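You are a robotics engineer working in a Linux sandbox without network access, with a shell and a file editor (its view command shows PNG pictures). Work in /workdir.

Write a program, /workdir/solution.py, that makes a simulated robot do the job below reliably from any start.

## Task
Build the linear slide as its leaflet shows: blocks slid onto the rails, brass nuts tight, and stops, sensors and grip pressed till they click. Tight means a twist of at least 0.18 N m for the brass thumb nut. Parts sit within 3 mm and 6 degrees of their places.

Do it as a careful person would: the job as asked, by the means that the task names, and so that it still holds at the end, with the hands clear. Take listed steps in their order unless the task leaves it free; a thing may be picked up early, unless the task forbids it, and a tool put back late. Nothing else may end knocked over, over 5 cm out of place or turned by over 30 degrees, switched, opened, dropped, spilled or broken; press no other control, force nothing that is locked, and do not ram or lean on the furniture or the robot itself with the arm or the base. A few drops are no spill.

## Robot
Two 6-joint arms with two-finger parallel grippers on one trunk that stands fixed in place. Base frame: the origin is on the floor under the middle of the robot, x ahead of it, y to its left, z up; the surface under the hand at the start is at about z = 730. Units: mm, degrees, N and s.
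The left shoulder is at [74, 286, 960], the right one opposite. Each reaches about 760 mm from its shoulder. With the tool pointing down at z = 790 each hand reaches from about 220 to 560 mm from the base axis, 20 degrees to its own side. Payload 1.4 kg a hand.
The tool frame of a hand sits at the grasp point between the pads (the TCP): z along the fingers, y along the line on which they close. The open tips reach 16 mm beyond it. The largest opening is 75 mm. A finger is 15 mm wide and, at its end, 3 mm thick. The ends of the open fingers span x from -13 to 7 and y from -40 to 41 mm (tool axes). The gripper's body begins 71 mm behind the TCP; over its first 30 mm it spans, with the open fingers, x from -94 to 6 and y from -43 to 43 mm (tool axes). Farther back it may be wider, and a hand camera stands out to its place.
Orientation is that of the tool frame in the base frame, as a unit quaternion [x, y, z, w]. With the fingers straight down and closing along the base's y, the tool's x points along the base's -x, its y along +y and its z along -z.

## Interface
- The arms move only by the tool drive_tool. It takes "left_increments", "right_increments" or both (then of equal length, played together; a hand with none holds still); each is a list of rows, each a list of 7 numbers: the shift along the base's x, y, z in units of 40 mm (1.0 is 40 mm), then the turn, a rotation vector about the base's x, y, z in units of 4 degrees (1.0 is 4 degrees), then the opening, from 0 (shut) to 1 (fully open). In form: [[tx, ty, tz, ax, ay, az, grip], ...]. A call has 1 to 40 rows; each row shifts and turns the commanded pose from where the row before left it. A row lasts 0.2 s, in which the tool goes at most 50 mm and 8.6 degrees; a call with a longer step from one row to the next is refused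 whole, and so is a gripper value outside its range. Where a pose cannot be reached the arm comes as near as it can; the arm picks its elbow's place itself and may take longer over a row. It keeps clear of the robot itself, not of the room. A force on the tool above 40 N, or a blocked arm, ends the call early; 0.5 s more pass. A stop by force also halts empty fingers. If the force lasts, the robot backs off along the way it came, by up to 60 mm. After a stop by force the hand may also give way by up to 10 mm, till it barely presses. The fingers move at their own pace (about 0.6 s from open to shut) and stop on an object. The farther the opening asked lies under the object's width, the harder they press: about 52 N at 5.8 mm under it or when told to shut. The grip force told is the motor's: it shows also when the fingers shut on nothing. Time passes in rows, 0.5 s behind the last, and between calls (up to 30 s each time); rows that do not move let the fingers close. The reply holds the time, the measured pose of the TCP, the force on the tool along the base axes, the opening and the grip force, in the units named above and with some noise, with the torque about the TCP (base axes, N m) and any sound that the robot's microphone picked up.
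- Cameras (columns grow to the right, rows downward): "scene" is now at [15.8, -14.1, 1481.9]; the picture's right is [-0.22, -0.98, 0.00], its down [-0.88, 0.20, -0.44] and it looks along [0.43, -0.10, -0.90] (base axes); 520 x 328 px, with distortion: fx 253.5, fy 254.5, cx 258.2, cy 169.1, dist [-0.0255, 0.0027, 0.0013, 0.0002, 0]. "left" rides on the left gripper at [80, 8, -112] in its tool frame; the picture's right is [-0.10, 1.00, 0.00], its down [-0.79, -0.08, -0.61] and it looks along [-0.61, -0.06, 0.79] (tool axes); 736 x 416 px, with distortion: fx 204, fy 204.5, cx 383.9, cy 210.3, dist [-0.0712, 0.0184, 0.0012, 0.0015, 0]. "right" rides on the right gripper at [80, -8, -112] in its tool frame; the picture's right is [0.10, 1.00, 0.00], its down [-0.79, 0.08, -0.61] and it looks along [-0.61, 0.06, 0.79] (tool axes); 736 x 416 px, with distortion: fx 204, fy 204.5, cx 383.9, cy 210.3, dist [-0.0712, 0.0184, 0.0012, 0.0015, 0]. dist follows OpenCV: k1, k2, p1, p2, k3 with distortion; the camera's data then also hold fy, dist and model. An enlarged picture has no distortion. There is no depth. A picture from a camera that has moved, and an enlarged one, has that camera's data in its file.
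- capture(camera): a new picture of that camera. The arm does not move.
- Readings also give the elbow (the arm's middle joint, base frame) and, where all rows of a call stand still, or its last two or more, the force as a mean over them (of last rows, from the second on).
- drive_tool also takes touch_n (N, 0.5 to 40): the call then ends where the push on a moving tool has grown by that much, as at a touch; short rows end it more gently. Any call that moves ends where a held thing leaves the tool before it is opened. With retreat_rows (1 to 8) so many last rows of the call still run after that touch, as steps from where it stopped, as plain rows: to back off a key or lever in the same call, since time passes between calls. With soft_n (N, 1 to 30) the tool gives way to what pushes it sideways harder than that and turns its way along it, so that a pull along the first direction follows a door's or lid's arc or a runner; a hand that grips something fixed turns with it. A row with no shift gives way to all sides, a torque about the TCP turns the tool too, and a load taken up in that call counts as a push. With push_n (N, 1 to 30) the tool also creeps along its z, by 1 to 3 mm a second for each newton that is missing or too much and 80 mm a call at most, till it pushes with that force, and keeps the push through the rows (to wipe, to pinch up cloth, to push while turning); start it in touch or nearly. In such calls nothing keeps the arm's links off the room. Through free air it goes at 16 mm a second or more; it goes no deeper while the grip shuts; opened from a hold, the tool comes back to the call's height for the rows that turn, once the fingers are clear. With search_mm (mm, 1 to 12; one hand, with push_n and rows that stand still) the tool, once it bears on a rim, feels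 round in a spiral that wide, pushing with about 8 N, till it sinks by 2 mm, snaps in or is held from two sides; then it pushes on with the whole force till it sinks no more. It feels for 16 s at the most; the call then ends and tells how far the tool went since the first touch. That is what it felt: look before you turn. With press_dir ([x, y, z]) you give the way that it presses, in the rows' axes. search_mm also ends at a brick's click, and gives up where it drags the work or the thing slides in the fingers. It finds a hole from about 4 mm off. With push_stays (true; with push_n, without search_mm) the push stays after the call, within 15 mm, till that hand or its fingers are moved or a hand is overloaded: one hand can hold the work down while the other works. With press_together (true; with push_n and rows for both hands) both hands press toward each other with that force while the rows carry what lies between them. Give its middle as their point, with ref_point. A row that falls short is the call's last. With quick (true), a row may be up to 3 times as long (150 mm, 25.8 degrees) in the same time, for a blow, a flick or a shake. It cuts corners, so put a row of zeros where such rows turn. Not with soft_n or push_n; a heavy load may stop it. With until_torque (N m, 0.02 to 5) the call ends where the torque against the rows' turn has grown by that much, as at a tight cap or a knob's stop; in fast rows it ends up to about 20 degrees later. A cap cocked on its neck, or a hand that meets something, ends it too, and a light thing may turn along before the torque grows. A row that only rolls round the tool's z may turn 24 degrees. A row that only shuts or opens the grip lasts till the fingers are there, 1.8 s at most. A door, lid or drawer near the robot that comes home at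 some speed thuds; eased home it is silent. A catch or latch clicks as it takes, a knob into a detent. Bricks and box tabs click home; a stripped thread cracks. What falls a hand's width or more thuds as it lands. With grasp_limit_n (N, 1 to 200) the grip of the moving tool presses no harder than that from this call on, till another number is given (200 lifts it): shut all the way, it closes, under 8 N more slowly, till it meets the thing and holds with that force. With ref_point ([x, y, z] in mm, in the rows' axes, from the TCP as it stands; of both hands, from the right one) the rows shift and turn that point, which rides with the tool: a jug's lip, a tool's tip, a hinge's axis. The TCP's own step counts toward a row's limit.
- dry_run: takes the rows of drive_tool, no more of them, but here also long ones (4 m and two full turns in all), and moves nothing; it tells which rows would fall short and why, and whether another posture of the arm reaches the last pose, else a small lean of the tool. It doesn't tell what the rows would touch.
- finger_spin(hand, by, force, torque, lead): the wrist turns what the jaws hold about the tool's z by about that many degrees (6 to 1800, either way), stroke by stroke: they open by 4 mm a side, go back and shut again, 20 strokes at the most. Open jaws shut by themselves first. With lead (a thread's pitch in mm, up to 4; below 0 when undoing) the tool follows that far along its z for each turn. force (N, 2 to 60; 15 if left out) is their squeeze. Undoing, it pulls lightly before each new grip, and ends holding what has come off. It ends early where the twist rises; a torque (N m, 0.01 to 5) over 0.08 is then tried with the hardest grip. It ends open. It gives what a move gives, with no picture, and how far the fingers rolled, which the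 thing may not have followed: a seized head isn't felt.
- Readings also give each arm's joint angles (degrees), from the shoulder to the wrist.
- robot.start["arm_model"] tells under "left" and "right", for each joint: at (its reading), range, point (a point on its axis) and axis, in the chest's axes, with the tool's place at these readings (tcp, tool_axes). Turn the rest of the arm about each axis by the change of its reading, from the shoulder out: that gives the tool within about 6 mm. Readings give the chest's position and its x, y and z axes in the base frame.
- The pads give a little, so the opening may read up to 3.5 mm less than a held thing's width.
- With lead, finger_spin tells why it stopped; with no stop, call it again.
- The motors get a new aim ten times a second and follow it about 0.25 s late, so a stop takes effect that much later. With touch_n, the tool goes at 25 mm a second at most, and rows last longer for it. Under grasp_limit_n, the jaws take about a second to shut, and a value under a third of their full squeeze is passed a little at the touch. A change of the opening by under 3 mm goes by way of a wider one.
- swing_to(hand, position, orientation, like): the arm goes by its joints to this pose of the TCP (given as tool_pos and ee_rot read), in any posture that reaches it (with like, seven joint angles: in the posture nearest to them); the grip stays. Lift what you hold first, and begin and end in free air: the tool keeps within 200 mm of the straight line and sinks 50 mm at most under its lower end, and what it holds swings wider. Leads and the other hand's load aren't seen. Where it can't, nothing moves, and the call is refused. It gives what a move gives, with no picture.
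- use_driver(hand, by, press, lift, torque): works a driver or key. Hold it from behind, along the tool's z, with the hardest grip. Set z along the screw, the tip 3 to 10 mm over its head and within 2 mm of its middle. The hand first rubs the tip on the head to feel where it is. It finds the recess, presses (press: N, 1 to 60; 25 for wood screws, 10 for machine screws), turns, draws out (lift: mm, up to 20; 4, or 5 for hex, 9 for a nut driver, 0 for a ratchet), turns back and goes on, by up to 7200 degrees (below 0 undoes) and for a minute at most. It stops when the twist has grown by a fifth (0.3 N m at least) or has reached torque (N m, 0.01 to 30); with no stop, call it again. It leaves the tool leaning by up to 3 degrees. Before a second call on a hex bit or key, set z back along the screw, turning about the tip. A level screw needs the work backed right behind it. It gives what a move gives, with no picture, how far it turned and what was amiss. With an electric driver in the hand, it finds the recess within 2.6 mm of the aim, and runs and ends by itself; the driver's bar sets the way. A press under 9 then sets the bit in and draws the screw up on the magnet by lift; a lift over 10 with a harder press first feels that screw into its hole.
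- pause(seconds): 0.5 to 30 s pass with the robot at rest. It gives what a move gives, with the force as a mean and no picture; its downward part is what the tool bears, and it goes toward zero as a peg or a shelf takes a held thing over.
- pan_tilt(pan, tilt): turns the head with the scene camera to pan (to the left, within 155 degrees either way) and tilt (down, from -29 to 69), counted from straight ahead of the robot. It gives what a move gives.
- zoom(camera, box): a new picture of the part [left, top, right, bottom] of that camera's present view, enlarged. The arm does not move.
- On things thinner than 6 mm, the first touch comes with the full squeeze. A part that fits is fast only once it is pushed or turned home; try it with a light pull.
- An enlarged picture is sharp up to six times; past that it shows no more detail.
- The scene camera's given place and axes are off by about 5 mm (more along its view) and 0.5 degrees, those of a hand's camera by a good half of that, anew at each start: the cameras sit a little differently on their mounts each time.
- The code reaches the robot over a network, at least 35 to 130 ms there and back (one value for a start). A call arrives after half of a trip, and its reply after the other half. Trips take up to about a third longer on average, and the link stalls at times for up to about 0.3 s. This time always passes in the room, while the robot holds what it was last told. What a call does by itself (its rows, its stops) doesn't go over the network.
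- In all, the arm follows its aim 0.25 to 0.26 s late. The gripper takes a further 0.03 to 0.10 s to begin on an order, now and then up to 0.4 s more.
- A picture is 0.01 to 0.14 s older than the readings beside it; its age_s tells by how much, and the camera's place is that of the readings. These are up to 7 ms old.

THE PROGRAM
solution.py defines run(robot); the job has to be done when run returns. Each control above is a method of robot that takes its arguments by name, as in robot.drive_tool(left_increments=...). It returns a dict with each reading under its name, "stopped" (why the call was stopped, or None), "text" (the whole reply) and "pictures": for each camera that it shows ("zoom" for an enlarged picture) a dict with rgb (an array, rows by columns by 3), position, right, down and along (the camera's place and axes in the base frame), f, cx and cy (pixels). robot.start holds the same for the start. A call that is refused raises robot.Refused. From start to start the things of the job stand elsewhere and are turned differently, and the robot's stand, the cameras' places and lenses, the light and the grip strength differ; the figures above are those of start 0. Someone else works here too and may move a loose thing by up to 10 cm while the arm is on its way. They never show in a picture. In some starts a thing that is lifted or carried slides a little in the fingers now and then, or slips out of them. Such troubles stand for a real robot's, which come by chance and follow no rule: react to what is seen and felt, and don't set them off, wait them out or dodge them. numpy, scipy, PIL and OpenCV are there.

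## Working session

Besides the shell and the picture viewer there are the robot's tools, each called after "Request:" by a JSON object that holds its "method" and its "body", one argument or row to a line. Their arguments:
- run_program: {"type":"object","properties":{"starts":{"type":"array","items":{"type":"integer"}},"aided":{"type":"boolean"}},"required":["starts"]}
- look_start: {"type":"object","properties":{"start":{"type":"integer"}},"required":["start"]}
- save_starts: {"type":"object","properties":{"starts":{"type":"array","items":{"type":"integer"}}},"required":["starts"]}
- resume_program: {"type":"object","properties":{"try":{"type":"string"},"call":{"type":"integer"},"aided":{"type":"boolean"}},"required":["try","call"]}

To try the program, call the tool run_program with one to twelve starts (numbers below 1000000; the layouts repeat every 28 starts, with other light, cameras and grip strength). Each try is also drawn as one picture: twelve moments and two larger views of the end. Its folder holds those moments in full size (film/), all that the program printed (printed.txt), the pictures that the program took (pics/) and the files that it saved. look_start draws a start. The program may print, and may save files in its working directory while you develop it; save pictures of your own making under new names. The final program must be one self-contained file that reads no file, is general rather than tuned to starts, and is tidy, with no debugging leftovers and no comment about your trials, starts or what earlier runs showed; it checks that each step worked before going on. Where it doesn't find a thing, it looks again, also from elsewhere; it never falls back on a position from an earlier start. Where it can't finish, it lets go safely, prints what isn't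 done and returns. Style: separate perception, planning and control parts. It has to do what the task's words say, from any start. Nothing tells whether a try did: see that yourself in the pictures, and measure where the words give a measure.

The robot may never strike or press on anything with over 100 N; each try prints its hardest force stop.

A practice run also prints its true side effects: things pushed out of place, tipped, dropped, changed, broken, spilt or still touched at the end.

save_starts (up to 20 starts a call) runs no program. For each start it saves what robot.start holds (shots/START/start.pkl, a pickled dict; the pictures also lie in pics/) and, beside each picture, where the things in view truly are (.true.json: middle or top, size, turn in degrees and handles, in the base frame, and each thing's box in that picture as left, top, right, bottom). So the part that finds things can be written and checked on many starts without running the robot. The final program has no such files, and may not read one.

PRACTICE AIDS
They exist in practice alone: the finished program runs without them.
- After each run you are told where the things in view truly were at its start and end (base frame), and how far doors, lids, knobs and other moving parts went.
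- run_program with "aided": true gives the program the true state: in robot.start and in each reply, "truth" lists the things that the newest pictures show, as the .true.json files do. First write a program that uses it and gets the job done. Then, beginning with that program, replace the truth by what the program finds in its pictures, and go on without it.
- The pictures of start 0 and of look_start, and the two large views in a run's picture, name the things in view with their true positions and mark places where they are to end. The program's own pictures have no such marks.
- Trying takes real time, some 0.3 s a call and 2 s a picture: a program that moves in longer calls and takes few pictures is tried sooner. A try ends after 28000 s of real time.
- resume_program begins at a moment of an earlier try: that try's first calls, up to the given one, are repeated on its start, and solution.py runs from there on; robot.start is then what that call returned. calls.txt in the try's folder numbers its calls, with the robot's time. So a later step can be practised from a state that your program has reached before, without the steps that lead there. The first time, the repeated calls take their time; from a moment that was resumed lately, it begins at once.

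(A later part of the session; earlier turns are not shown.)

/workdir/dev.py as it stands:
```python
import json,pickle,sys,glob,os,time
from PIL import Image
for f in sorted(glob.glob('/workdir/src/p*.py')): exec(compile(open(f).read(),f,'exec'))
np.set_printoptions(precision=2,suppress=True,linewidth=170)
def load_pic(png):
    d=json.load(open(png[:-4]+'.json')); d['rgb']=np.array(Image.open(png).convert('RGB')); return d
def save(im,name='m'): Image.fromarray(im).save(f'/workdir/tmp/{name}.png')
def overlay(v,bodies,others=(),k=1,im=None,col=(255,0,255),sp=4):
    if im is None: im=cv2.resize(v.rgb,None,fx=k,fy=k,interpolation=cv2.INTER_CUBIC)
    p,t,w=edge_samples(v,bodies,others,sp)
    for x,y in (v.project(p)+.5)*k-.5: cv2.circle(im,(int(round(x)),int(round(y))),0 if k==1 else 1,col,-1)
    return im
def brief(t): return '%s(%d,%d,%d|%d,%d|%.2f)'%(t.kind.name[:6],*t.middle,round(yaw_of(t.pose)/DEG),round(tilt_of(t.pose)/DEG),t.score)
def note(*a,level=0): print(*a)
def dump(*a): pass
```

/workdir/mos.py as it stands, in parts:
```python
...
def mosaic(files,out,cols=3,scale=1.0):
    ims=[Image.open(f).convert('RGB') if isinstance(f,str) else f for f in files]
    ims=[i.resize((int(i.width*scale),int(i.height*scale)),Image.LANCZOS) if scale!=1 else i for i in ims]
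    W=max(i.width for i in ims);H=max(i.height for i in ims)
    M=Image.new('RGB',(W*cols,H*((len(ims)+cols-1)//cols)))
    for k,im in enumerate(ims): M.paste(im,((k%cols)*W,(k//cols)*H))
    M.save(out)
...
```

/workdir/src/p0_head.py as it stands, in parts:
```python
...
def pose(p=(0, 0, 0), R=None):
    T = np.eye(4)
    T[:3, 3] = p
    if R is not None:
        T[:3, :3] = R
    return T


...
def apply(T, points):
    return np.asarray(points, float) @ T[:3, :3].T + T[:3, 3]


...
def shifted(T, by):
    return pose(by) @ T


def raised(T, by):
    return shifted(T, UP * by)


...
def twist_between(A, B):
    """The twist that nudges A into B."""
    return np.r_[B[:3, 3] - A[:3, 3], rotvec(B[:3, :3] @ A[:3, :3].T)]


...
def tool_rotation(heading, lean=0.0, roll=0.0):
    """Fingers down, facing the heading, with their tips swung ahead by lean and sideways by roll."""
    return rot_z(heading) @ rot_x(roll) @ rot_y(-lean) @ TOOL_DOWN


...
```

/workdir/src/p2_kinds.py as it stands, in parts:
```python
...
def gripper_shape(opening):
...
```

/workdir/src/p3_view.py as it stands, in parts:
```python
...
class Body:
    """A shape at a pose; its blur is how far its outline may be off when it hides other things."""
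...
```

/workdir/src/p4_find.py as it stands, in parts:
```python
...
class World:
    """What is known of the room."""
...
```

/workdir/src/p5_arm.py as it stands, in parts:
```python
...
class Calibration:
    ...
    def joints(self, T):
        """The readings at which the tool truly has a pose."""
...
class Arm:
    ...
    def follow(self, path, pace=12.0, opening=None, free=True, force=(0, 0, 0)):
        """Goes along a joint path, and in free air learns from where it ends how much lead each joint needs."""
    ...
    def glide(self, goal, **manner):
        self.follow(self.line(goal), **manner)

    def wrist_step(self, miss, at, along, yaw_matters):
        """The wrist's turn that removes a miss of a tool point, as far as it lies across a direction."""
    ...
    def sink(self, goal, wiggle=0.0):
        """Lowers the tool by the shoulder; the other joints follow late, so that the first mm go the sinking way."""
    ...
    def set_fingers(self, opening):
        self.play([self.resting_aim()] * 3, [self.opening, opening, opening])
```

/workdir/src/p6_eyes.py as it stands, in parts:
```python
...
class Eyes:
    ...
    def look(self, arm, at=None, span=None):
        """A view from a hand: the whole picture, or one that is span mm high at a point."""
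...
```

View /workdir/tmp/m.png

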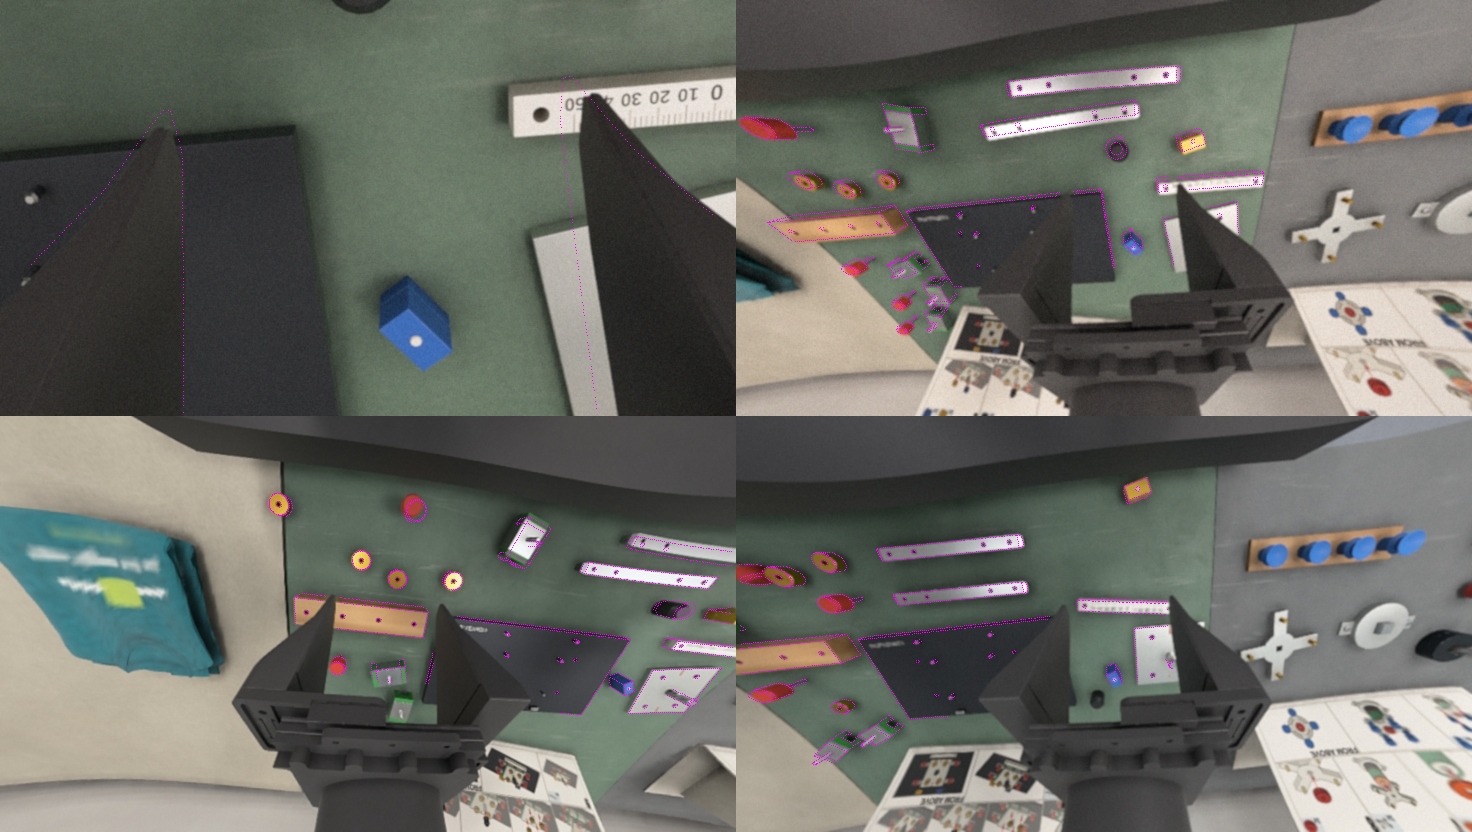

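View /workdir/tmp/leaf.png

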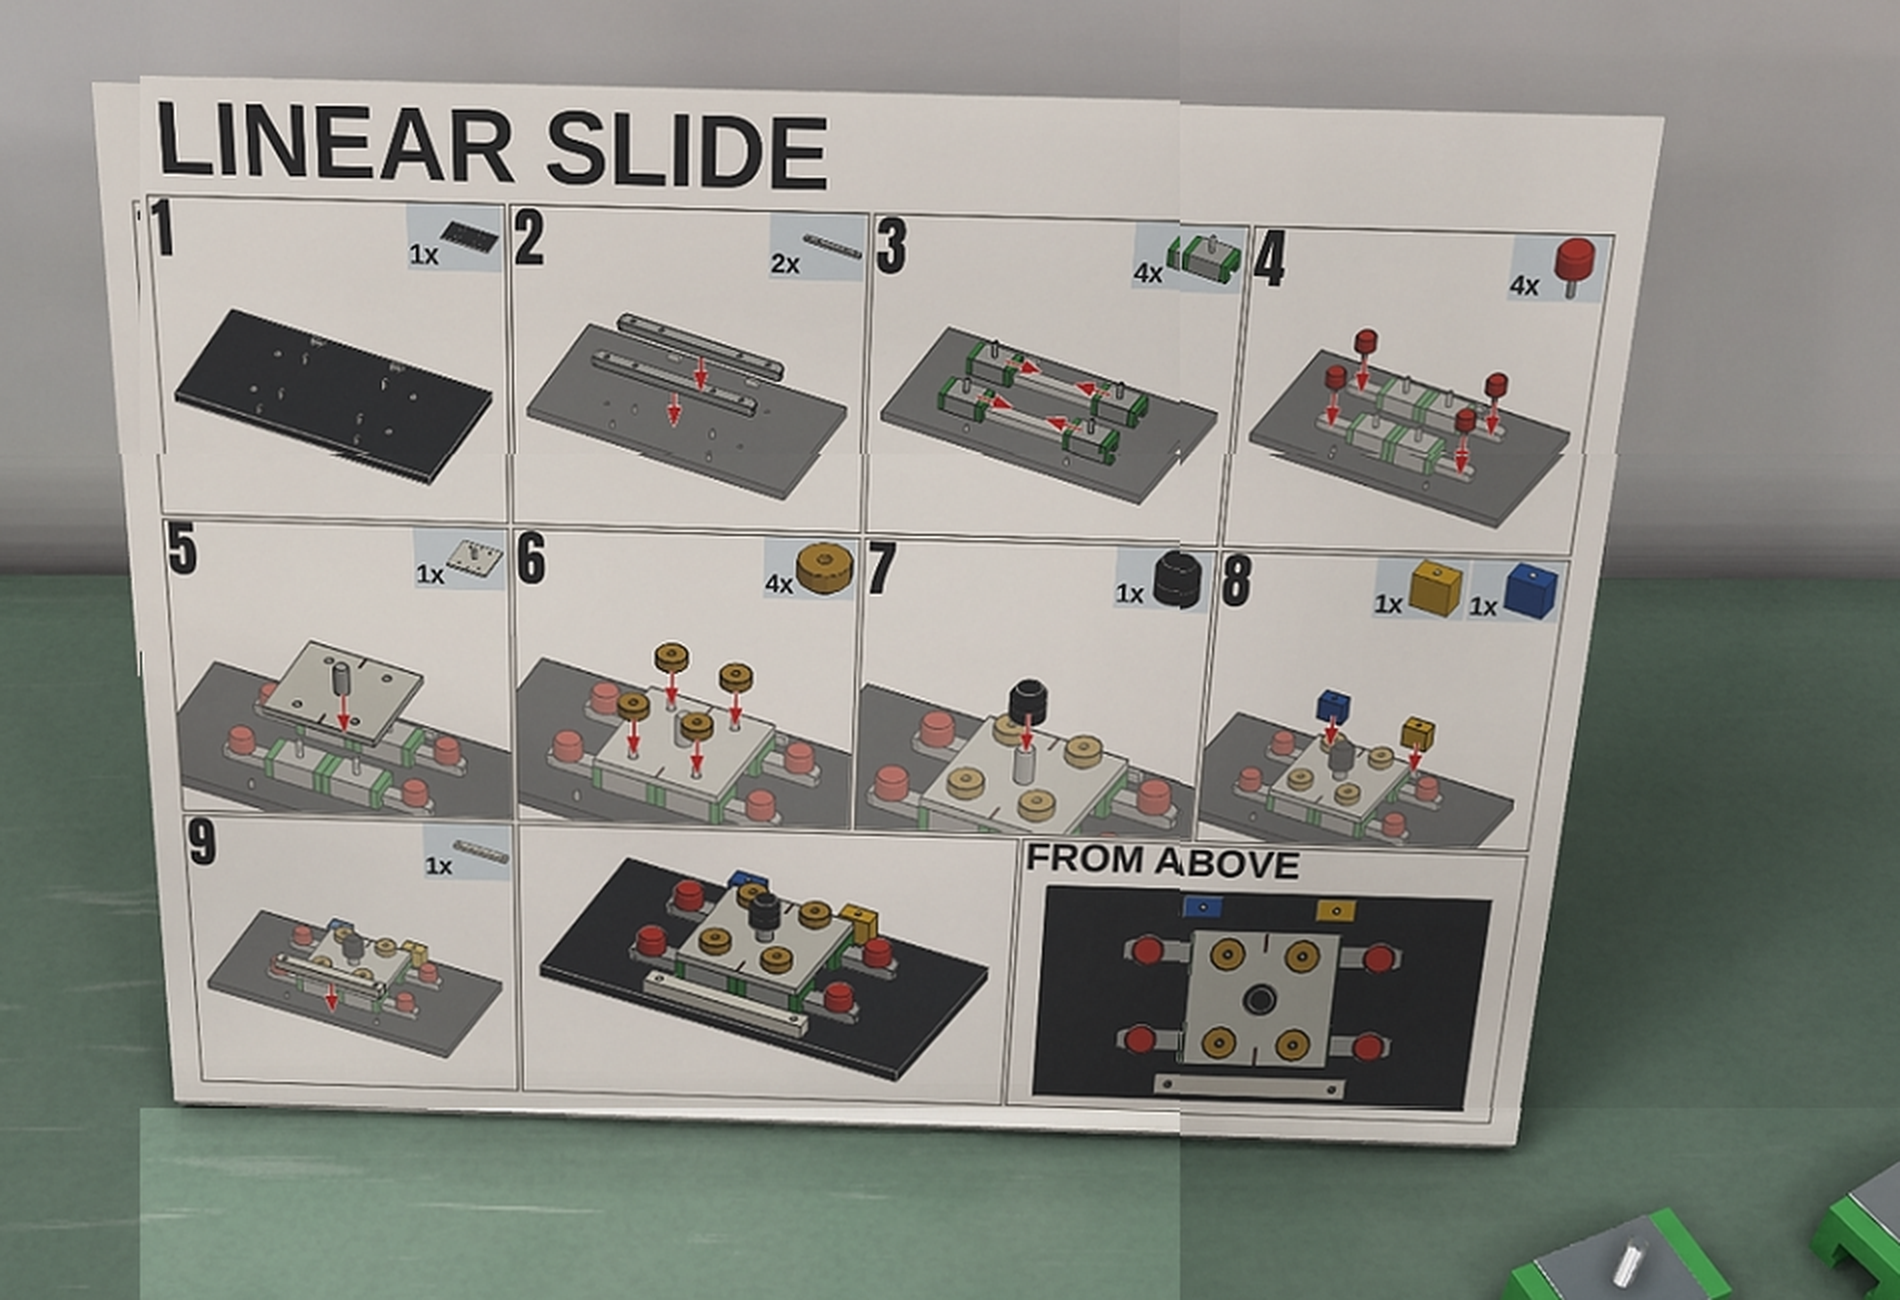

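View /workdir/tmp/parts.png

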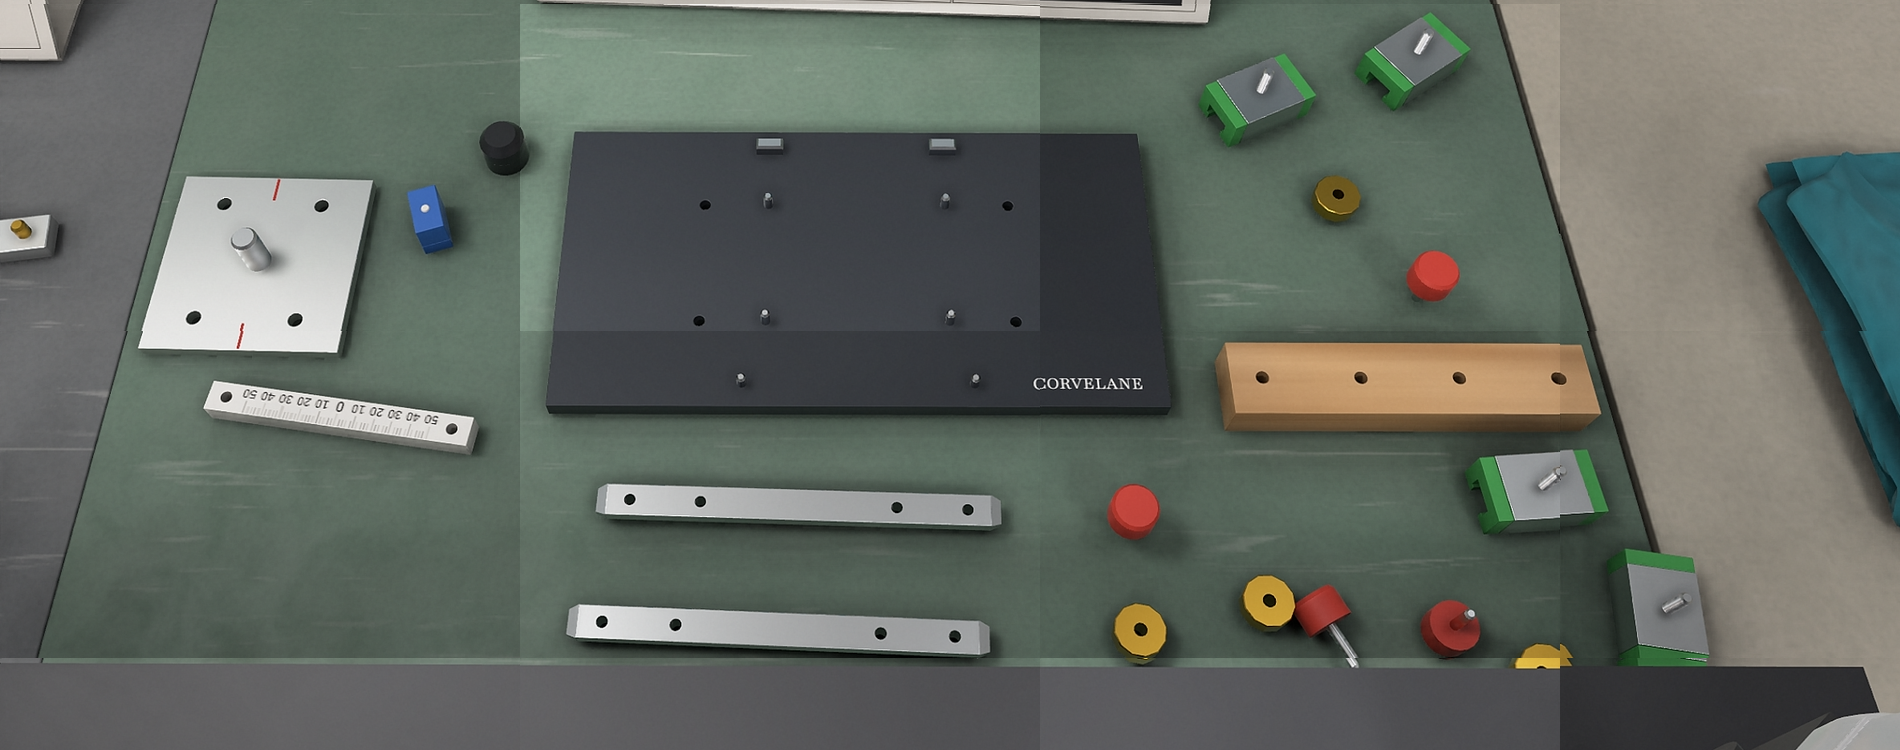

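```bash
cd /workdir; df -h . | tail -1; du -sh runs; mv b[1-9].py old/; cat mos.py; cat > devrun.py <<'EOF'
"""dev wrapper: logs to a file, numbers the calls, saves states and views"""
import dev,pickle,time,traceback,os,io
import numpy as np
from PIL import Image
class Tap:
    def __init__(s,robot,n0=0): s._r=robot; s.start=robot.start; s.Refused=robot.Refused; s.n=n0; s.t=0; s.last=None
    def __getattr__(s,name):
        f=getattr(s._r,name)
        def g(**k):
            s.n+=1; r=f(**k); s.t=r.get('time',s.t); s.last=r
            if 'truth' in r and r['truth']: s.truth=r['truth']
            if name not in('zoom','capture','dry_run'):
                extra=[l for l in r['text'].split('\n') if l and not l.startswith(('left_','right_','time','chest','head','truth'))]
                if extra: dev.note('   >',' / '.join(extra)[:300],level=2)
            return r
        return g
def fmt(a): return ' '.join('%.2f'%x if isinstance(x,float) else str(x) for x in a)
def statics():
    d={}
    for k in (dev.ROBOT,dev.BED,dev.HOLDER,*dev.PART_KINDS):
        d['k'+k.name]=k; d['s'+k.name]=k.shape
        for i,h in enumerate(k.holds): d['h%s%d'%(k.name,i)]=h
    return d
def put(obj,path):
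    ids={id(v):k for k,v in statics().items()}
    class P(pickle.Pickler):
        def persistent_id(s,o): return 'robot' if isinstance(o,Tap) else ids.get(id(o))
    with open(path,'wb') as f: P(f).dump(obj)
def get(path,robot=None):
    d=statics(); d['robot']=robot
    class U(pickle.Unpickler):
        def persistent_load(s,k): return d[k]
    return U(open(path,'rb')).load()
def go(robot,main,n0=0):
    tap=Tap(robot,n0); log=open('log.txt','w'); t0=time.time(); os.makedirs('v',exist_ok=True)
    def note(*a,level=0): log.write('%d|%d %.0f %s\n'%(level,tap.n,tap.t,fmt(a))); log.flush()
    def dump(tag,*a):
        if tag=='state': put(a[0],'v/state%04d.pkl'%tap.n); return
        view=a[0]; keep=view._slopes,view.rgb; view._slopes={}
        if tag=='survey': Image.fromarray(view.rgb).save('v/survey%04d.png'%tap.n)
        view.rgb=None
        put(a,'v/%04d_%s.pkl'%(tap.n,tag)); view._slopes,view.rgb=keep
    dev.note,dev.dump=note,dump
    try: main(tap)
    except Exception: s=traceback.format_exc(); note(s); print(s[-700:])
    print('calls',tap.n,'sim %.0f real %.0f'%(tap.t,time.time()-t0))
EOF
cat > solution.py <<'EOF'
import sys; sys.path.insert(0,'/workdir')
import dev,devrun
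from dev import *
def main(robot):
    note=dev.note; w=World(); e=Eyes(robot,w); A={h:Arm(robot,h) for h in HANDS}; V=[]
    for a in A.values():
        T=pose([200,a.side*550,1000],tool_rotation(a.side*30*DEG)); q=a.calibration.joints(T)
        a.follow(np.linspace(a.q,q,12)[1:],pace=40)
        for o in (75,45,20,3):
            a.set_fingers(o); a.set_fingers(o); v=e.look(a,apply(a.pose,(0,0,0)),75); v.pose=a.mount.copy(); V.append((a.hand,a.width,v))
    pickle.dump(V,open('own.pkl','wb'))
    a=A['right']; rng=np.random.default_rng(1)
    def move(T): a.follow(np.linspace(a.q,a.calibration.joints(T),12)[1:],pace=40)
    move(pose([330,-200,880],tool_rotation(60*DEG)))
    for o in (75,30):
        a.set_fingers(o);a.set_fingers(o)
        for y,hd,lean,roll in((-50,90,0,0),(-50,90,15,0),(-50,90,35,0),(-50,90,15,15),(-50,90,15,-15),(-50,0,-30,0),(-50,0,-15,0),(-50,60,0,0)):
            T=pose([300,y,752],tool_rotation(hd*DEG,lean*DEG,roll*DEG)); d=twist_between(a.command,T)
            r=robot.dry_run(right_increments=[[*(d[:3]/40),*(d[3:]/DEG/4),o/75]]+[[-5/40,0,0,0,0,0,o/75]]*38)
            note('dry',o,y,hd,lean,roll,r['text'][:230].replace('\n',' '))
    for i in range(4):
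        T=pose([rng.uniform(330,500),rng.uniform(-350,-50),860],tool_rotation(rng.uniform(-30,90)*DEG,15*DEG)); move(T)
        for dz in(-25,-40):
            G=shifted(T,[rng.normal()*3,rng.normal()*3,dz]); a.glide(G); note('glide',twist_between(a.pose,G)[:3])
            for k in range(2):
                step,left=a.wrist_step(twist_between(a.pose,G),(0,0,0),UP,True); a.follow([a.q+step]); m=twist_between(a.pose,G); note(' trim',m[:3],m[3:]/DEG)
        G=raised(a.pose,-15); a.sink(G); note(' sink',twist_between(a.pose,G)[:3])
def run(robot): devrun.go(robot,main)
EOF
```

```text
/dev/vda        252G  2.3G   79G   3% /
698M	runs
import sys
from PIL import Image
def mosaic(files,out,cols=3,scale=1.0):
    ims=[Image.open(f).convert('RGB') if isinstance(f,str) else f for f in files]
    ims=[i.resize((int(i.width*scale),int(i.height*scale)),Image.LANCZOS) if scale!=1 else i for i in ims]
    W=max(i.width for i in ims);H=max(i.height for i in ims)
    M=Image.new('RGB',(W*cols,H*((len(ims)+cols-1)//cols)))
    for k,im in enumerate(ims): M.paste(im,((k%cols)*W,(k//cols)*H))
    M.save(out)
if __name__=='__main__':
    mosaic(sys.argv[4:],sys.argv[1],int(sys.argv[2]),float(sys.argv[3]))
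```

Request:
{"method": "run_program", "body": {
  "starts": [0,1,2,3]
}}

```text
start 0: the program ran to its end; ended at 96 s after 79 calls; force stops 0; side effects: none; picture: runs/012_start0/film.png
truly, at the start (base frame, mm): slide bed middle [405.0, -22.0, 742.0], turned -90.0 degrees; slide rail middle [267.0, 9.0, 737.0], turned -92.0 degrees; slide rail middle [206.0, 18.0, 737.0], turned 88.0 degrees; runner block middle [544.0, -361.0, 751.0], turned -56.0 degrees; runner block middle [275.0, -369.0, 751.0], turned -86.0 degrees; runner block middle [516.0, -262.0, 751.0], turned -65.0 degrees; runner block middle [211.0, -414.0, 751.0], turned -8.0 degrees; slide table middle [407.0, 314.0, 748.0], turned 89.0 degrees; white scale bar middle [315.0, 252.0, 737.0], turned 82.0 degrees; brass thumb nut middle [186.0, -352.0, 737.0], turned 160.0 degrees; red end stop middle [205.0, -253.0, 742.0], turned -63.0 degrees; brass thumb nut middle [205.0, -158.0, 737.0], turned 125.0 degrees; red end stop middle [390.0, -335.0, 749.0], turned -37.0 degrees; brass thumb nut middle [219.0, -223.0, 737.0], turned 167.0 degrees; red end stop middle [207.0, -311.0, 749.0], turned -73.0 degrees; brass thumb nut middle [449.0, -298.0, 737.0], turned 144.0 degrees
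truly, at the end (base frame, mm): slide bed middle [405.0, -22.0, 742.0], turned -90.0 degrees; slide rail middle [267.0, 9.0, 737.0], turned -92.0 degrees; slide rail middle [206.0, 18.0, 737.0], turned 88.0 degrees; runner block middle [544.0, -361.0, 751.0], turned -56.0 degrees; runner block middle [275.0, -369.0, 751.0], turned -86.0 degrees; runner block middle [516.0, -262.0, 751.0], turned -65.0 degrees; runner block middle [211.0, -414.0, 751.0], turned -8.0 degrees; slide table middle [407.0, 314.0, 748.0], turned 89.0 degrees; white scale bar middle [315.0, 252.0, 737.0], turned 82.0 degrees; brass thumb nut middle [186.0, -352.0, 737.0], turned 160.0 degrees; red end stop middle [205.0, -253.0, 742.0], turned -63.0 degrees; brass thumb nut middle [205.0, -158.0, 737.0], turned 125.0 degrees; red end stop middle [390.0, -335.0, 749.0], turned -37.0 degrees; brass thumb nut middle [219.0, -223.0, 737.0], turned 167.0 degrees; red end stop middle [207.0, -311.0, 749.0], turned -73.0 degrees; brass thumb nut middle [449.0, -298.0, 737.0], turned 144.0 degrees
calls 79 sim 96 real 43

start 1: the program ran to its end; ended at 88 s after 79 calls; force stops 0; side effects: none; picture: runs/012_start1/film.png
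truly, at the start (base frame, mm): slide bed middle [405.0, 28.0, 742.0], turned -90.0 degrees; slide rail middle [179.0, 202.0, 737.0], turned -93.0 degrees; slide rail middle [219.0, 152.0, 737.0], turned -89.0 degrees; runner block middle [503.0, -176.0, 751.0], turned 175.0 degrees; runner block middle [588.0, -229.0, 751.0], turned -13.0 degrees; runner block middle [432.0, -207.0, 751.0], turned -75.0 degrees; runner block middle [198.0, -55.0, 751.0], turned 164.0 degrees; slide table middle [420.0, 346.0, 748.0], turned -80.0 degrees; white scale bar middle [322.0, 347.0, 737.0], turned -91.0 degrees; brass thumb nut middle [196.0, -378.0, 737.0], turned -75.0 degrees; red end stop middle [182.0, -213.0, 749.0], turned 132.0 degrees; brass thumb nut middle [265.0, -137.0, 737.0], turned -31.0 degrees; red end stop middle [414.0, -291.0, 749.0], turned 2.0 degrees; brass thumb nut middle [253.0, -268.0, 737.0], turned -107.0 degrees; red end stop middle [512.0, -259.0, 749.0], turned 156.0 degrees; brass thumb nut middle [273.0, -216.0, 737.0], turned -17.0 degrees
truly, at the end (base frame, mm): slide bed middle [405.0, 28.0, 742.0], turned -90.0 degrees; slide rail middle [179.0, 202.0, 737.0], turned -93.0 degrees; slide rail middle [219.0, 152.0, 737.0], turned -89.0 degrees; runner block middle [503.0, -176.0, 751.0], turned 175.0 degrees; runner block middle [588.0, -229.0, 751.0], turned -13.0 degrees; runner block middle [432.0, -207.0, 751.0], turned -75.0 degrees; runner block middle [198.0, -55.0, 751.0], turned 164.0 degrees; slide table middle [420.0, 346.0, 748.0], turned -80.0 degrees; white scale bar middle [322.0, 347.0, 737.0], turned -91.0 degrees; brass thumb nut middle [196.0, -378.0, 737.0], turned -75.0 degrees; red end stop middle [182.0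, -213.0, 749.0], turned 132.0 degrees; brass thumb nut middle [265.0, -137.0, 737.0], turned -31.0 degrees; red end stop middle [414.0, -291.0, 749.0], turned 2.0 degrees; brass thumb nut middle [253.0, -268.0, 737.0], turned -107.0 degrees; red end stop middle [512.0, -259.0, 749.0], turned 156.0 degrees; brass thumb nut middle [273.0, -216.0, 737.0], turned -17.0 degrees
calls 79 sim 88 real 40

start 2: the program ran to its end; ended at 93 s after 79 calls; force stops 0; side effects: none; picture: runs/012_start2/film.png
truly, at the start (base frame, mm): slide bed middle [455.0, -22.0, 742.0], turned -90.0 degrees; slide rail middle [299.0, 40.0, 737.0], turned -86.0 degrees; slide rail middle [254.0, 23.0, 737.0], turned -94.0 degrees; runner block middle [582.0, -175.0, 751.0], turned 94.0 degrees; runner block middle [534.0, -275.0, 751.0], turned -10.0 degrees; runner block middle [651.0, -352.0, 751.0], turned 141.0 degrees; runner block middle [446.0, -349.0, 751.0], turned -95.0 degrees; slide table middle [477.0, 258.0, 748.0], turned -175.0 degrees; white scale bar middle [346.0, 261.0, 737.0], turned -88.0 degrees; brass thumb nut middle [233.0, -147.0, 737.0], turned -141.0 degrees; red end stop middle [606.0, -112.0, 749.0], turned -149.0 degrees; brass thumb nut middle [433.0, -288.0, 737.0], turned -101.0 degrees; red end stop middle [305.0, -167.0, 749.0], turned 138.0 degrees; brass thumb nut middle [316.0, -353.0, 737.0], turned -174.0 degrees; red end stop middle [283.0, -230.0, 749.0], turned -145.0 degrees; brass thumb nut middle [525.0, -378.0, 737.0], turned -163.0 degrees
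truly, at the end (base frame, mm): slide bed middle [455.0, -22.0, 742.0], turned -90.0 degrees; slide rail middle [299.0, 40.0, 737.0], turned -86.0 degrees; slide rail middle [254.0, 23.0, 737.0], turned -94.0 degrees; runner block middle [582.0, -175.0, 751.0], turned 94.0 degrees; runner block middle [534.0, -275.0, 751.0], turned -10.0 degrees; runner block middle [651.0, -352.0, 751.0], turned 141.0 degrees; runner block middle [446.0, -349.0, 751.0], turned -95.0 degrees; slide table middle [477.0, 258.0, 748.0], turned -175.0 degrees; white scale bar middle [346.0, 261.0, 737.0], turned -88.0 degrees; brass thumb nut middle [233.0, -147.0, 737.0], turned -141.0 degrees; red end stop middle [606.0, -112.0, 749.0], turned -149.0 degrees; brass thumb nut middle [433.0, -288.0, 737.0], turned -101.0 degrees; red end stop middle [305.0, -167.0, 749.0], turned 138.0 degrees; brass thumb nut middle [316.0, -353.0, 737.0], turned -174.0 degrees; red end stop middle [283.0, -230.0, 749.0], turned -145.0 degrees; brass thumb nut middle [525.0, -378.0, 737.0], turned -163.0 degrees
calls 79 sim 93 real 42

start 3: the program ran to its end; ended at 88 s after 79 calls; force stops 0; side effects: none; picture: runs/012_start3/film.png
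truly, at the start (base frame, mm): slide bed middle [505.0, 78.0, 742.0], turned -90.0 degrees; slide rail middle [379.0, 25.0, 737.0], turned -89.0 degrees; slide rail middle [310.0, 39.0, 737.0], turned -106.0 degrees; runner block middle [566.0, -180.0, 751.0], turned -83.0 degrees; runner block middle [723.0, -242.0, 751.0], turned -93.0 degrees; runner block middle [496.0, -133.0, 751.0], turned -95.0 degrees; runner block middle [628.0, -272.0, 751.0], turned -63.0 degrees; slide table middle [646.0, 382.0, 748.0], turned 39.0 degrees; white scale bar middle [422.0, 374.0, 737.0], turned 118.0 degrees; brass thumb nut middle [365.0, -130.0, 737.0], turned -23.0 degrees; red end stop middle [456.0, -299.0, 753.0], turned 45.0 degrees; brass thumb nut middle [374.0, -182.0, 737.0], turned 55.0 degrees; red end stop middle [328.0, -279.0, 749.0], turned 89.0 degrees; brass thumb nut middle [299.0, -191.0, 737.0], turned 109.0 degrees; red end stop middle [377.0, -249.0, 749.0], turned -156.0 degrees; brass thumb nut middle [656.0, -179.0, 737.0], turned 34.0 degrees
truly, at the end (base frame, mm): slide bed middle [505.0, 78.0, 742.0], turned -90.0 degrees; slide rail middle [379.0, 25.0, 737.0], turned -89.0 degrees; slide rail middle [310.0, 39.0, 737.0], turned -106.0 degrees; runner block middle [566.0, -180.0, 751.0], turned -83.0 degrees; runner block middle [723.0, -242.0, 751.0], turned -93.0 degrees; runner block middle [496.0, -133.0, 751.0], turned -95.0 degrees; runner block middle [628.0, -272.0, 751.0], turned -63.0 degrees; slide table middle [646.0, 382.0, 748.0], turned 39.0 degrees; white scale bar middle [422.0, 374.0, 737.0], turned 118.0 degrees; brass thumb nut middle [365.0, -130.0, 737.0], turned -23.0 degrees; red end stop middle [456.0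, -299.0, 753.0], turned 45.0 degrees; brass thumb nut middle [374.0, -182.0, 737.0], turned 55.0 degrees; red end stop middle [328.0, -279.0, 749.0], turned 89.0 degrees; brass thumb nut middle [299.0, -191.0, 737.0], turned 109.0 degrees; red end stop middle [377.0, -249.0, 749.0], turned -156.0 degrees; brass thumb nut middle [656.0, -179.0, 737.0], turned 34.0 degrees
calls 79 sim 88 real 40
```

```bash
cd /workdir; grep dry runs/012_start0/log.txt | cut -c1-150; for s in 0 2; do grep -E "glide|trim|sink" runs/012_start$s/log.txt | head -21| cut -d' ' -f3-; done; grep '^2' runs/012_start0/log.txt | cut -d' ' -f3- | sort | uniq -c | sort -rn | head -5
```

```text
0|30 37 dry 75 -50 90 0 0 right hand would fall short: row 17, 18, 19, 20, 21, 22, 23, 24, 25, 26, 27, 28, 29, 30, 31, 32, 33, 34, 35, 36, 37, 38, 39 
0|31 37 dry 75 -50 90 15 0 right hand would fall short: row 17, 18, 19, 20, 21, 22, 23, 24, 25, 26, 27, 28, 29, 30, 31, 32, 33, 34, 35, 36, 37, 38, 39
0|32 37 dry 75 -50 90 35 0 right hand would fall short: row 17, 18, 19, 20, 21, 22, 23, 24, 25, 26, 27, 28, 29, 30, 31, 32, 33, 34, 35, 36, 37, 38, 39
0|33 37 dry 75 -50 90 15 15 right hand would fall short: row 20, 21, 22, 23, 24, 25, 26, 27, 28, 29, 30, 31, 32, 33, 34, 35, 36, 37, 38, 39 (row 20: t
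0|34 37 dry 75 -50 90 15 -15 right hand would fall short: row 12, 13, 14, 15, 16, 17, 18, 19, 20, 21, 22, 23, 24, 25, 26, 27, 28, 29, 30, 31, 32, 33, 
0|35 37 dry 75 -50 0 -30 0 right hand would fall short: row 33, 34, 35, 36, 37, 38, 39 (row 33: the arm would meet the robot's body; short by 8.0 mm a
0|36 37 dry 75 -50 0 -15 0 right hand would fall short: row 30, 31, 32, 33, 34, 35, 36, 37, 38, 39 (row 30: the arm would meet the robot's body; short
0|37 37 dry 75 -50 60 0 0 right hand would fall short: row 18, 19, 20, 21, 22, 23, 24, 25, 26, 27, 28, 29, 30, 31, 32, 33, 34, 35, 36, 37, 38, 39 (row
0|40 41 dry 30 -50 90 0 0 right hand would fall short: row 21, 22, 23, 24, 25, 26, 27, 28, 29, 30, 31, 32, 33, 34, 35, 36, 37, 38, 39 (row 21: the arm
0|41 41 dry 30 -50 90 15 0 right hand would fall short: row 21, 22, 23, 24, 25, 26, 27, 28, 29, 30, 31, 32, 33, 34, 35, 36, 37, 38, 39 (row 21: the ar
0|42 41 dry 30 -50 90 35 0 right hand would fall short: row 21, 22, 23, 24, 25, 26, 27, 28, 29, 30, 31, 32, 33, 34, 35, 36, 37, 38, 39 (row 21: the ar
0|43 41 dry 30 -50 90 15 15 right hand would fall short: row 24, 25, 26, 27, 28, 29, 30, 31, 32, 33, 34, 35, 36, 37, 38, 39 (row 24: the arm would mee
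0|44 41 dry 30 -50 90 15 -15 right hand would fall short: row 15, 16, 17, 18, 19, 20, 21, 22, 23, 24, 25, 26, 27, 28, 29, 30, 31, 32, 33, 34, 35, 36, 
0|45 41 dry 30 -50 0 -30 0 right hand would fall short: row 33, 34, 35, 36, 37, 38, 39 (row 33: the arm would meet the robot's body; short by 8.0 mm a
0|46 41 dry 30 -50 0 -15 0 right hand would fall short: row 30, 31, 32, 33, 34, 35, 36, 37, 38, 39 (row 30: the arm would meet the robot's body; short
0|47 41 dry 30 -50 60 0 0 right hand would fall short: row 20, 21, 22, 23, 24, 25, 26, 27, 28, 29, 30, 31, 32, 33, 34, 35, 36, 37, 38, 39 (row 20: the
glide [ 1.01  0.07 -0.23]
 trim [-0.35  0.33 -0.63] [-0.16  0.06 -0.05]
 trim [ 0.36  0.34 -0.78] [-0.2  -0.13 -0.08]
glide [4.82 0.93 1.79]
 trim [-0.45 -0.96  0.63] [0.   0.89 0.1 ]
 trim [-0.53 -0.61  0.52] [ 0.12  0.92 -0.  ]
 sink [-2.41 -1.96 -4.77]
glide [0.2  1.12 0.09]
 trim [-0.33  0.08 -0.51] [-0.26 -0.17 -0.09]
 trim [-0.32  0.08 -0.59] [-0.27 -0.17  0.14]
glide [ 0.42 -0.5   0.62]
 trim [-0.53 -0.57 -0.02] [-0.11  0.05  0.13]
 trim [0.62 0.41 0.08] [ 0.18 -0.2   0.11]
 sink [-2.17 -0.86 -3.08]
glide [1.29 0.43 1.31]
 trim [0.   0.32 0.51] [0.11 0.16 0.1 ]
 trim [ 0.01 -0.08  0.39] [-0.02  0.15  0.07]
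glide [-1.14  1.92 -0.29]
 trim [-1.09  0.88 -0.82] [-0.25  0.04  0.11]
 trim [-0.56 -0.92 -0.83] [-0.89 -0.14 -0.1 ]
 sink [-2.02 -0.36 -2.67]
glide [ 0.14  0.46 -1.39]
 trim [-0.19 -0.31 -1.45] [-0.24  0.1   0.24]
 trim [-0.11  0.1  -1.48] [-0.12  0.07  0.03]
glide [1.88 0.44 2.23]
 trim [ 0.06 -0.22  1.82] [ 0.02  0.07 -0.02]
 trim [-0.37  0.39  1.75] [0.25 0.23 0.01]
 sink [-1.72 -1.42 -4.55]
glide [0.86 0.52 0.52]
 trim [0.21 0.34 0.29] [ 0.09 -0.06 -0.1 ]
 trim [ 0.33 -0.22  0.34] [-0.11 -0.09 -0.06]
glide [ 0.5  -0.59  0.62]
 trim [-0.16 -0.02  0.43] [0.34 0.24 0.03]
 trim [ 0.36 -0.16  0.58] [0.28 0.17 0.  ]
 sink [-2.47 -0.91 -3.84]
glide [ 1.   -0.44  0.18]
 trim [ 0.56 -0.2   0.13] [ 0.27 -0.06 -0.04]
 trim [ 0.47 -0.13  0.07] [ 0.29 -0.03 -0.01]
glide [-0.16  0.45  1.16]
 trim [0.54 0.91 1.59] [ 0.06 -0.1   0.06]
 trim [-1.35 -0.43  1.41] [-0.34  0.31  0.06]
 sink [-2.27 -0.34 -3.43]
     16    > right joints allow a turn about the tool's z of: [70.0, -170.0]
      9    > right joints allow a turn about the tool's z of: [150.0, -90.0]
      9    > left joints allow a turn about the tool's z of: [90.0, -150.0]
      8    > right joints allow a turn about the tool's z of: [90.0, -150.0]
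      8    > right joints allow a turn about the tool's z of: [200.0, -40.0]
```

```bash
cd /workdir; cat > c1.py <<'EOF'
import re,sys,numpy as np
np.set_printoptions(precision=2,suppress=True,linewidth=170)
def rows(p):
    out=[]
    for l in open(p):
        if ' follow ' in l:
            v=[np.array(x.split(),float) for x in re.findall(r'\[([^\]]*)\]',l)]; out.append((l.split()[3],*v,l.split()[-3:]))
    return out
if __name__=='__main__':
  for s in (0,2):
    for h,run,miss,lead,q,r in rows(f'runs/012_start{s}/log.txt')[2:24]:
        print(run,'|',miss,'| need',np.where(run!=0,lead+miss,0)[3:])
    print()
EOF
python3 c1.py
```

```text
[ 82.     3.07  23.88 -27.13   0.45   7.78] | [ 0.16 -0.33 -0.29 -0.02 -0.72 -0.05] | need [-0.98  0.06  0.78]
[  8.64  19.66 -25.7   -5.15 -11.34 -79.86] | [-0.07  0.37 -0.37  0.24 -0.23 -0.16] | need [-0.73 -0.89 -1.02]
[ 0.77  1.91  3.13 -4.72 -0.41 -0.88] | [ 0.1   0.11 -0.16 -0.09 -0.43 -0.07] | need [-1.01 -1.14 -0.96]
[ 0.    0.    0.   -0.2  -0.17  0.  ] | [ 0.06  0.07 -0.    0.01  0.13 -0.1 ] | need [-0.94 -0.75  0.  ]
[0.   0.   0.   0.04 0.14 0.  ] | [ 0.05  0.02  0.02 -0.26 -0.05 -0.01] | need [0.64 0.55 0.  ]
[-0.77  1.84  0.79 -2.77 -0.11  0.74] | [-0.    0.27 -0.93  0.22  0.07 -0.15] | need [-0.76 -0.76  0.66]
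[ 0.    0.    0.   -1.03 -0.67 -0.21] | [-0.08  0.11  0.09  0.03 -0.14  0.25] | need [-0.86 -0.95 -0.68]
[ 0.    0.    0.    0.19 -0.16  0.14] | [ 0.    0.    0.02  0.12 -0.07 -0.04] | need [ 0.94 -0.93  0.73]
[-14.67 -18.43  16.24   3.03   0.65   0.62] | [ 0.11  0.35  0.23 -0.24  0.04 -0.18] | need [0.63 0.6  0.57]
[ 0.21  2.78  2.89 -5.26  0.07 -0.33] | [-0.2  -0.25  0.18 -0.16 -0.02 -0.02] | need [-1.04  0.55 -0.86]
[ 0.    0.    0.   -0.13  0.33  0.  ] | [ 0.11  0.11  0.03 -0.    0.02 -0.13] | need [-0.94  0.58  0.  ]
[ 0.    0.    0.    0.08  0.04 -0.1 ] | [ 0.04  0.01  0.02 -0.01  0.08  0.19] | need [ 0.79  0.65 -0.66]
[ 0.    1.09  2.5  -3.7  -0.27  0.23] | [ 0.07 -0.18  0.07 -0.06 -0.1   0.06] | need [-1.   -0.98  0.79]
[ 0.    0.    0.   -0.07 -0.19  0.  ] | [ 0.07  0.12  0.04  0.04 -0.09  0.08] | need [-0.93 -1.01  0.  ]
[ 0.    0.    0.    0.14 -0.1   0.16] | [-0.05 -0.   -0.01 -0.33  0.11  0.07] | need [ 0.46 -0.84  0.83]
[ -3.79 -11.16   2.42   6.1    3.56  16.55] | [-0.02  0.41 -0.01  0.09  0.07  0.17] | need [0.75 0.66 0.96]
[-0.59  2.68  3.29 -5.48  0.24  0.61] | [-0.01 -0.14 -0.32  0.34  0.06 -0.  ] | need [-0.64  0.67  0.82]
[ 0.    0.    0.   -0.32  0.    0.  ] | [-0.09  0.09  0.11 -0.22  0.15  0.12] | need [-1.07  0.    0.  ]
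[0.   0.   0.   0.   0.12 0.  ] | [ 0.02  0.02  0.01 -0.   -0.05 -0.  ] | need [0.   0.58 0.  ]
[ 0.37  2.06  1.08 -2.96 -0.06 -0.3 ] | [ 0.02 -0.05  0.08  0.02  0.14 -0.02] | need [-0.91 -0.76 -0.77]
[0.   0.   0.   0.14 0.75 0.  ] | [ 0.04  0.06  0.09 -0.03  0.33 -0.07] | need [0.66 0.95 0.  ]
[0.   0.   0.   0.19 0.39 0.  ] | [ 0.18 -0.   -0.    0.19 -0.3  -0.1 ] | need [0.87 0.46 0.  ]

[ 82.02   3.01  23.45 -27.03   0.09   7.72] | [-0.09 -0.39 -0.43  0.31 -1.19 -0.06] | need [-0.65 -0.46  0.78]
[  8.03  19.56 -25.89  -4.68 -11.91 -79.71] | [-0.17  0.19 -0.28  0.09  0.18 -0.21] | need [-0.81 -0.61 -1.09]
[ 0.48  1.71  3.22 -4.83  0.   -0.9 ] | [ 0.03  0.23 -0.09 -0.12  0.03 -0.17] | need [-1.    0.   -1.09]
[ 0.    0.    0.   -0.07  0.08 -0.15] | [ 0.08 -0.    0.01  0.03 -0.06  0.25] | need [-0.9   0.52 -0.74]
[0.   0.   0.   0.04 0.   0.25] | [ 0.07  0.    0.01 -0.04  0.05 -0.08] | need [0.89 0.   0.75]
[-0.83  1.9   0.86 -2.79  0.1   0.87] | [ 0.14 -0.18 -0.22  0.02 -0.06 -0.03] | need [-0.9   0.5   0.77]
[ 0.    0.    0.   -0.42 -0.24  0.  ] | [ 0.03  0.06  0.01 -0.01 -0.13  0.04] | need [-0.92 -0.9   0.  ]
[ 0.    0.    0.    0.   -0.07  0.  ] | [-0.11  0.01  0.    0.    0.24 -0.01] | need [ 0.   -0.58  0.  ]
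[-14.46 -18.95  16.85   2.15   0.35   0.4 ] | [-0.04 -0.03  0.23  0.04  0.24 -0.3 ] | need [0.95 0.78 0.48]
[ 0.    2.4   2.89 -4.98  0.22 -0.54] | [-0.11 -0.16 -0.06  0.05 -0.05  0.04] | need [-0.86  0.54 -0.87]
[ 0.    0.    0.   -0.22  0.06  0.  ] | [-0.14  0.01  0.04 -0.12  0.11 -0.07] | need [-1.01  0.68  0.  ]
[ 0.    0.    0.   -0.06  0.06 -0.12] | [ 0.03  0.01 -0.02 -0.02 -0.13 -0.02] | need [-0.96  0.49 -0.92]
[-0.19  1.1   2.23 -3.42 -0.11  0.15] | [ 0.01 -0.04 -0.12  0.12  0.21  0.06] | need [-0.83 -0.51  0.79]
[ 0.    0.    0.   -0.06 -0.25  0.  ] | [-0.18  0.05 -0.01  0.03  0.08  0.08] | need [-0.87 -0.56  0.  ]
[0.   0.   0.   0.03 0.   0.  ] | [-0.09  0.04 -0.08  0.03 -0.11 -0.  ] | need [0.96 0.   0.  ]
[ -3.96 -11.24   2.61   6.02   3.78  16.53] | [-0.03  0.54 -0.04  0.01  0.11  0.14] | need [0.95 0.7  0.89]
[-0.66  2.82  3.25 -5.56  0.26  0.6 ] | [-0.18 -0.15  0.01 -0.05  0.14  0.09] | need [-0.93  0.75  0.87]
[ 0.    0.    0.   -0.2  -0.24  0.  ] | [-0.04  0.01 -0.   -0.11 -0.06  0.01] | need [-1.01 -0.65  0.  ]
[ 0.    0.    0.   -0.11 -0.12  0.  ] | [ 0.02  0.01  0.   -0.11 -0.08  0.02] | need [-1.06 -0.69  0.  ]
[ 0.21  1.98  1.3  -3.35  0.21 -0.28] | [-0.23 -0.21 -0.02  0.13 -0.04  0.42] | need [-0.86  0.62 -0.47]
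[0.   0.   0.   0.   0.25 0.37] | [-0.    0.07 -0.19  0.12  0.26 -0.11] | need [0.   0.9  0.74]
[ 0.    0.    0.   -0.18  0.25  0.  ] | [ 0.05  0.    0.    0.32 -0.02  0.09] | need [-0.62  0.73  0.  ]
```

```bash
cd /workdir; export OMP_NUM_THREADS=1; rm -f tmp/m*.png; cat > c2.py <<'EOF'
from dev import *
from mos import mosaic
V=pickle.load(open('runs/012_start0/own.pkl','rb'))[4:]
print([w for h,w,v in V],V[0][2].focal)
ims=[]
for h,w,v in V:
    im=(255*(v.rgb/255.)**.55).astype(np.uint8)
    ims.append(Image.fromarray(overlay(v,[Body(gripper_shape(w),np.eye(4))],im=im)))
mosaic(ims,'tmp/m.png',2)
EOF
python3 c2.py
```

```text
[75.0, 45.0, 20.1, 4.0] [749.1 749.1]
```

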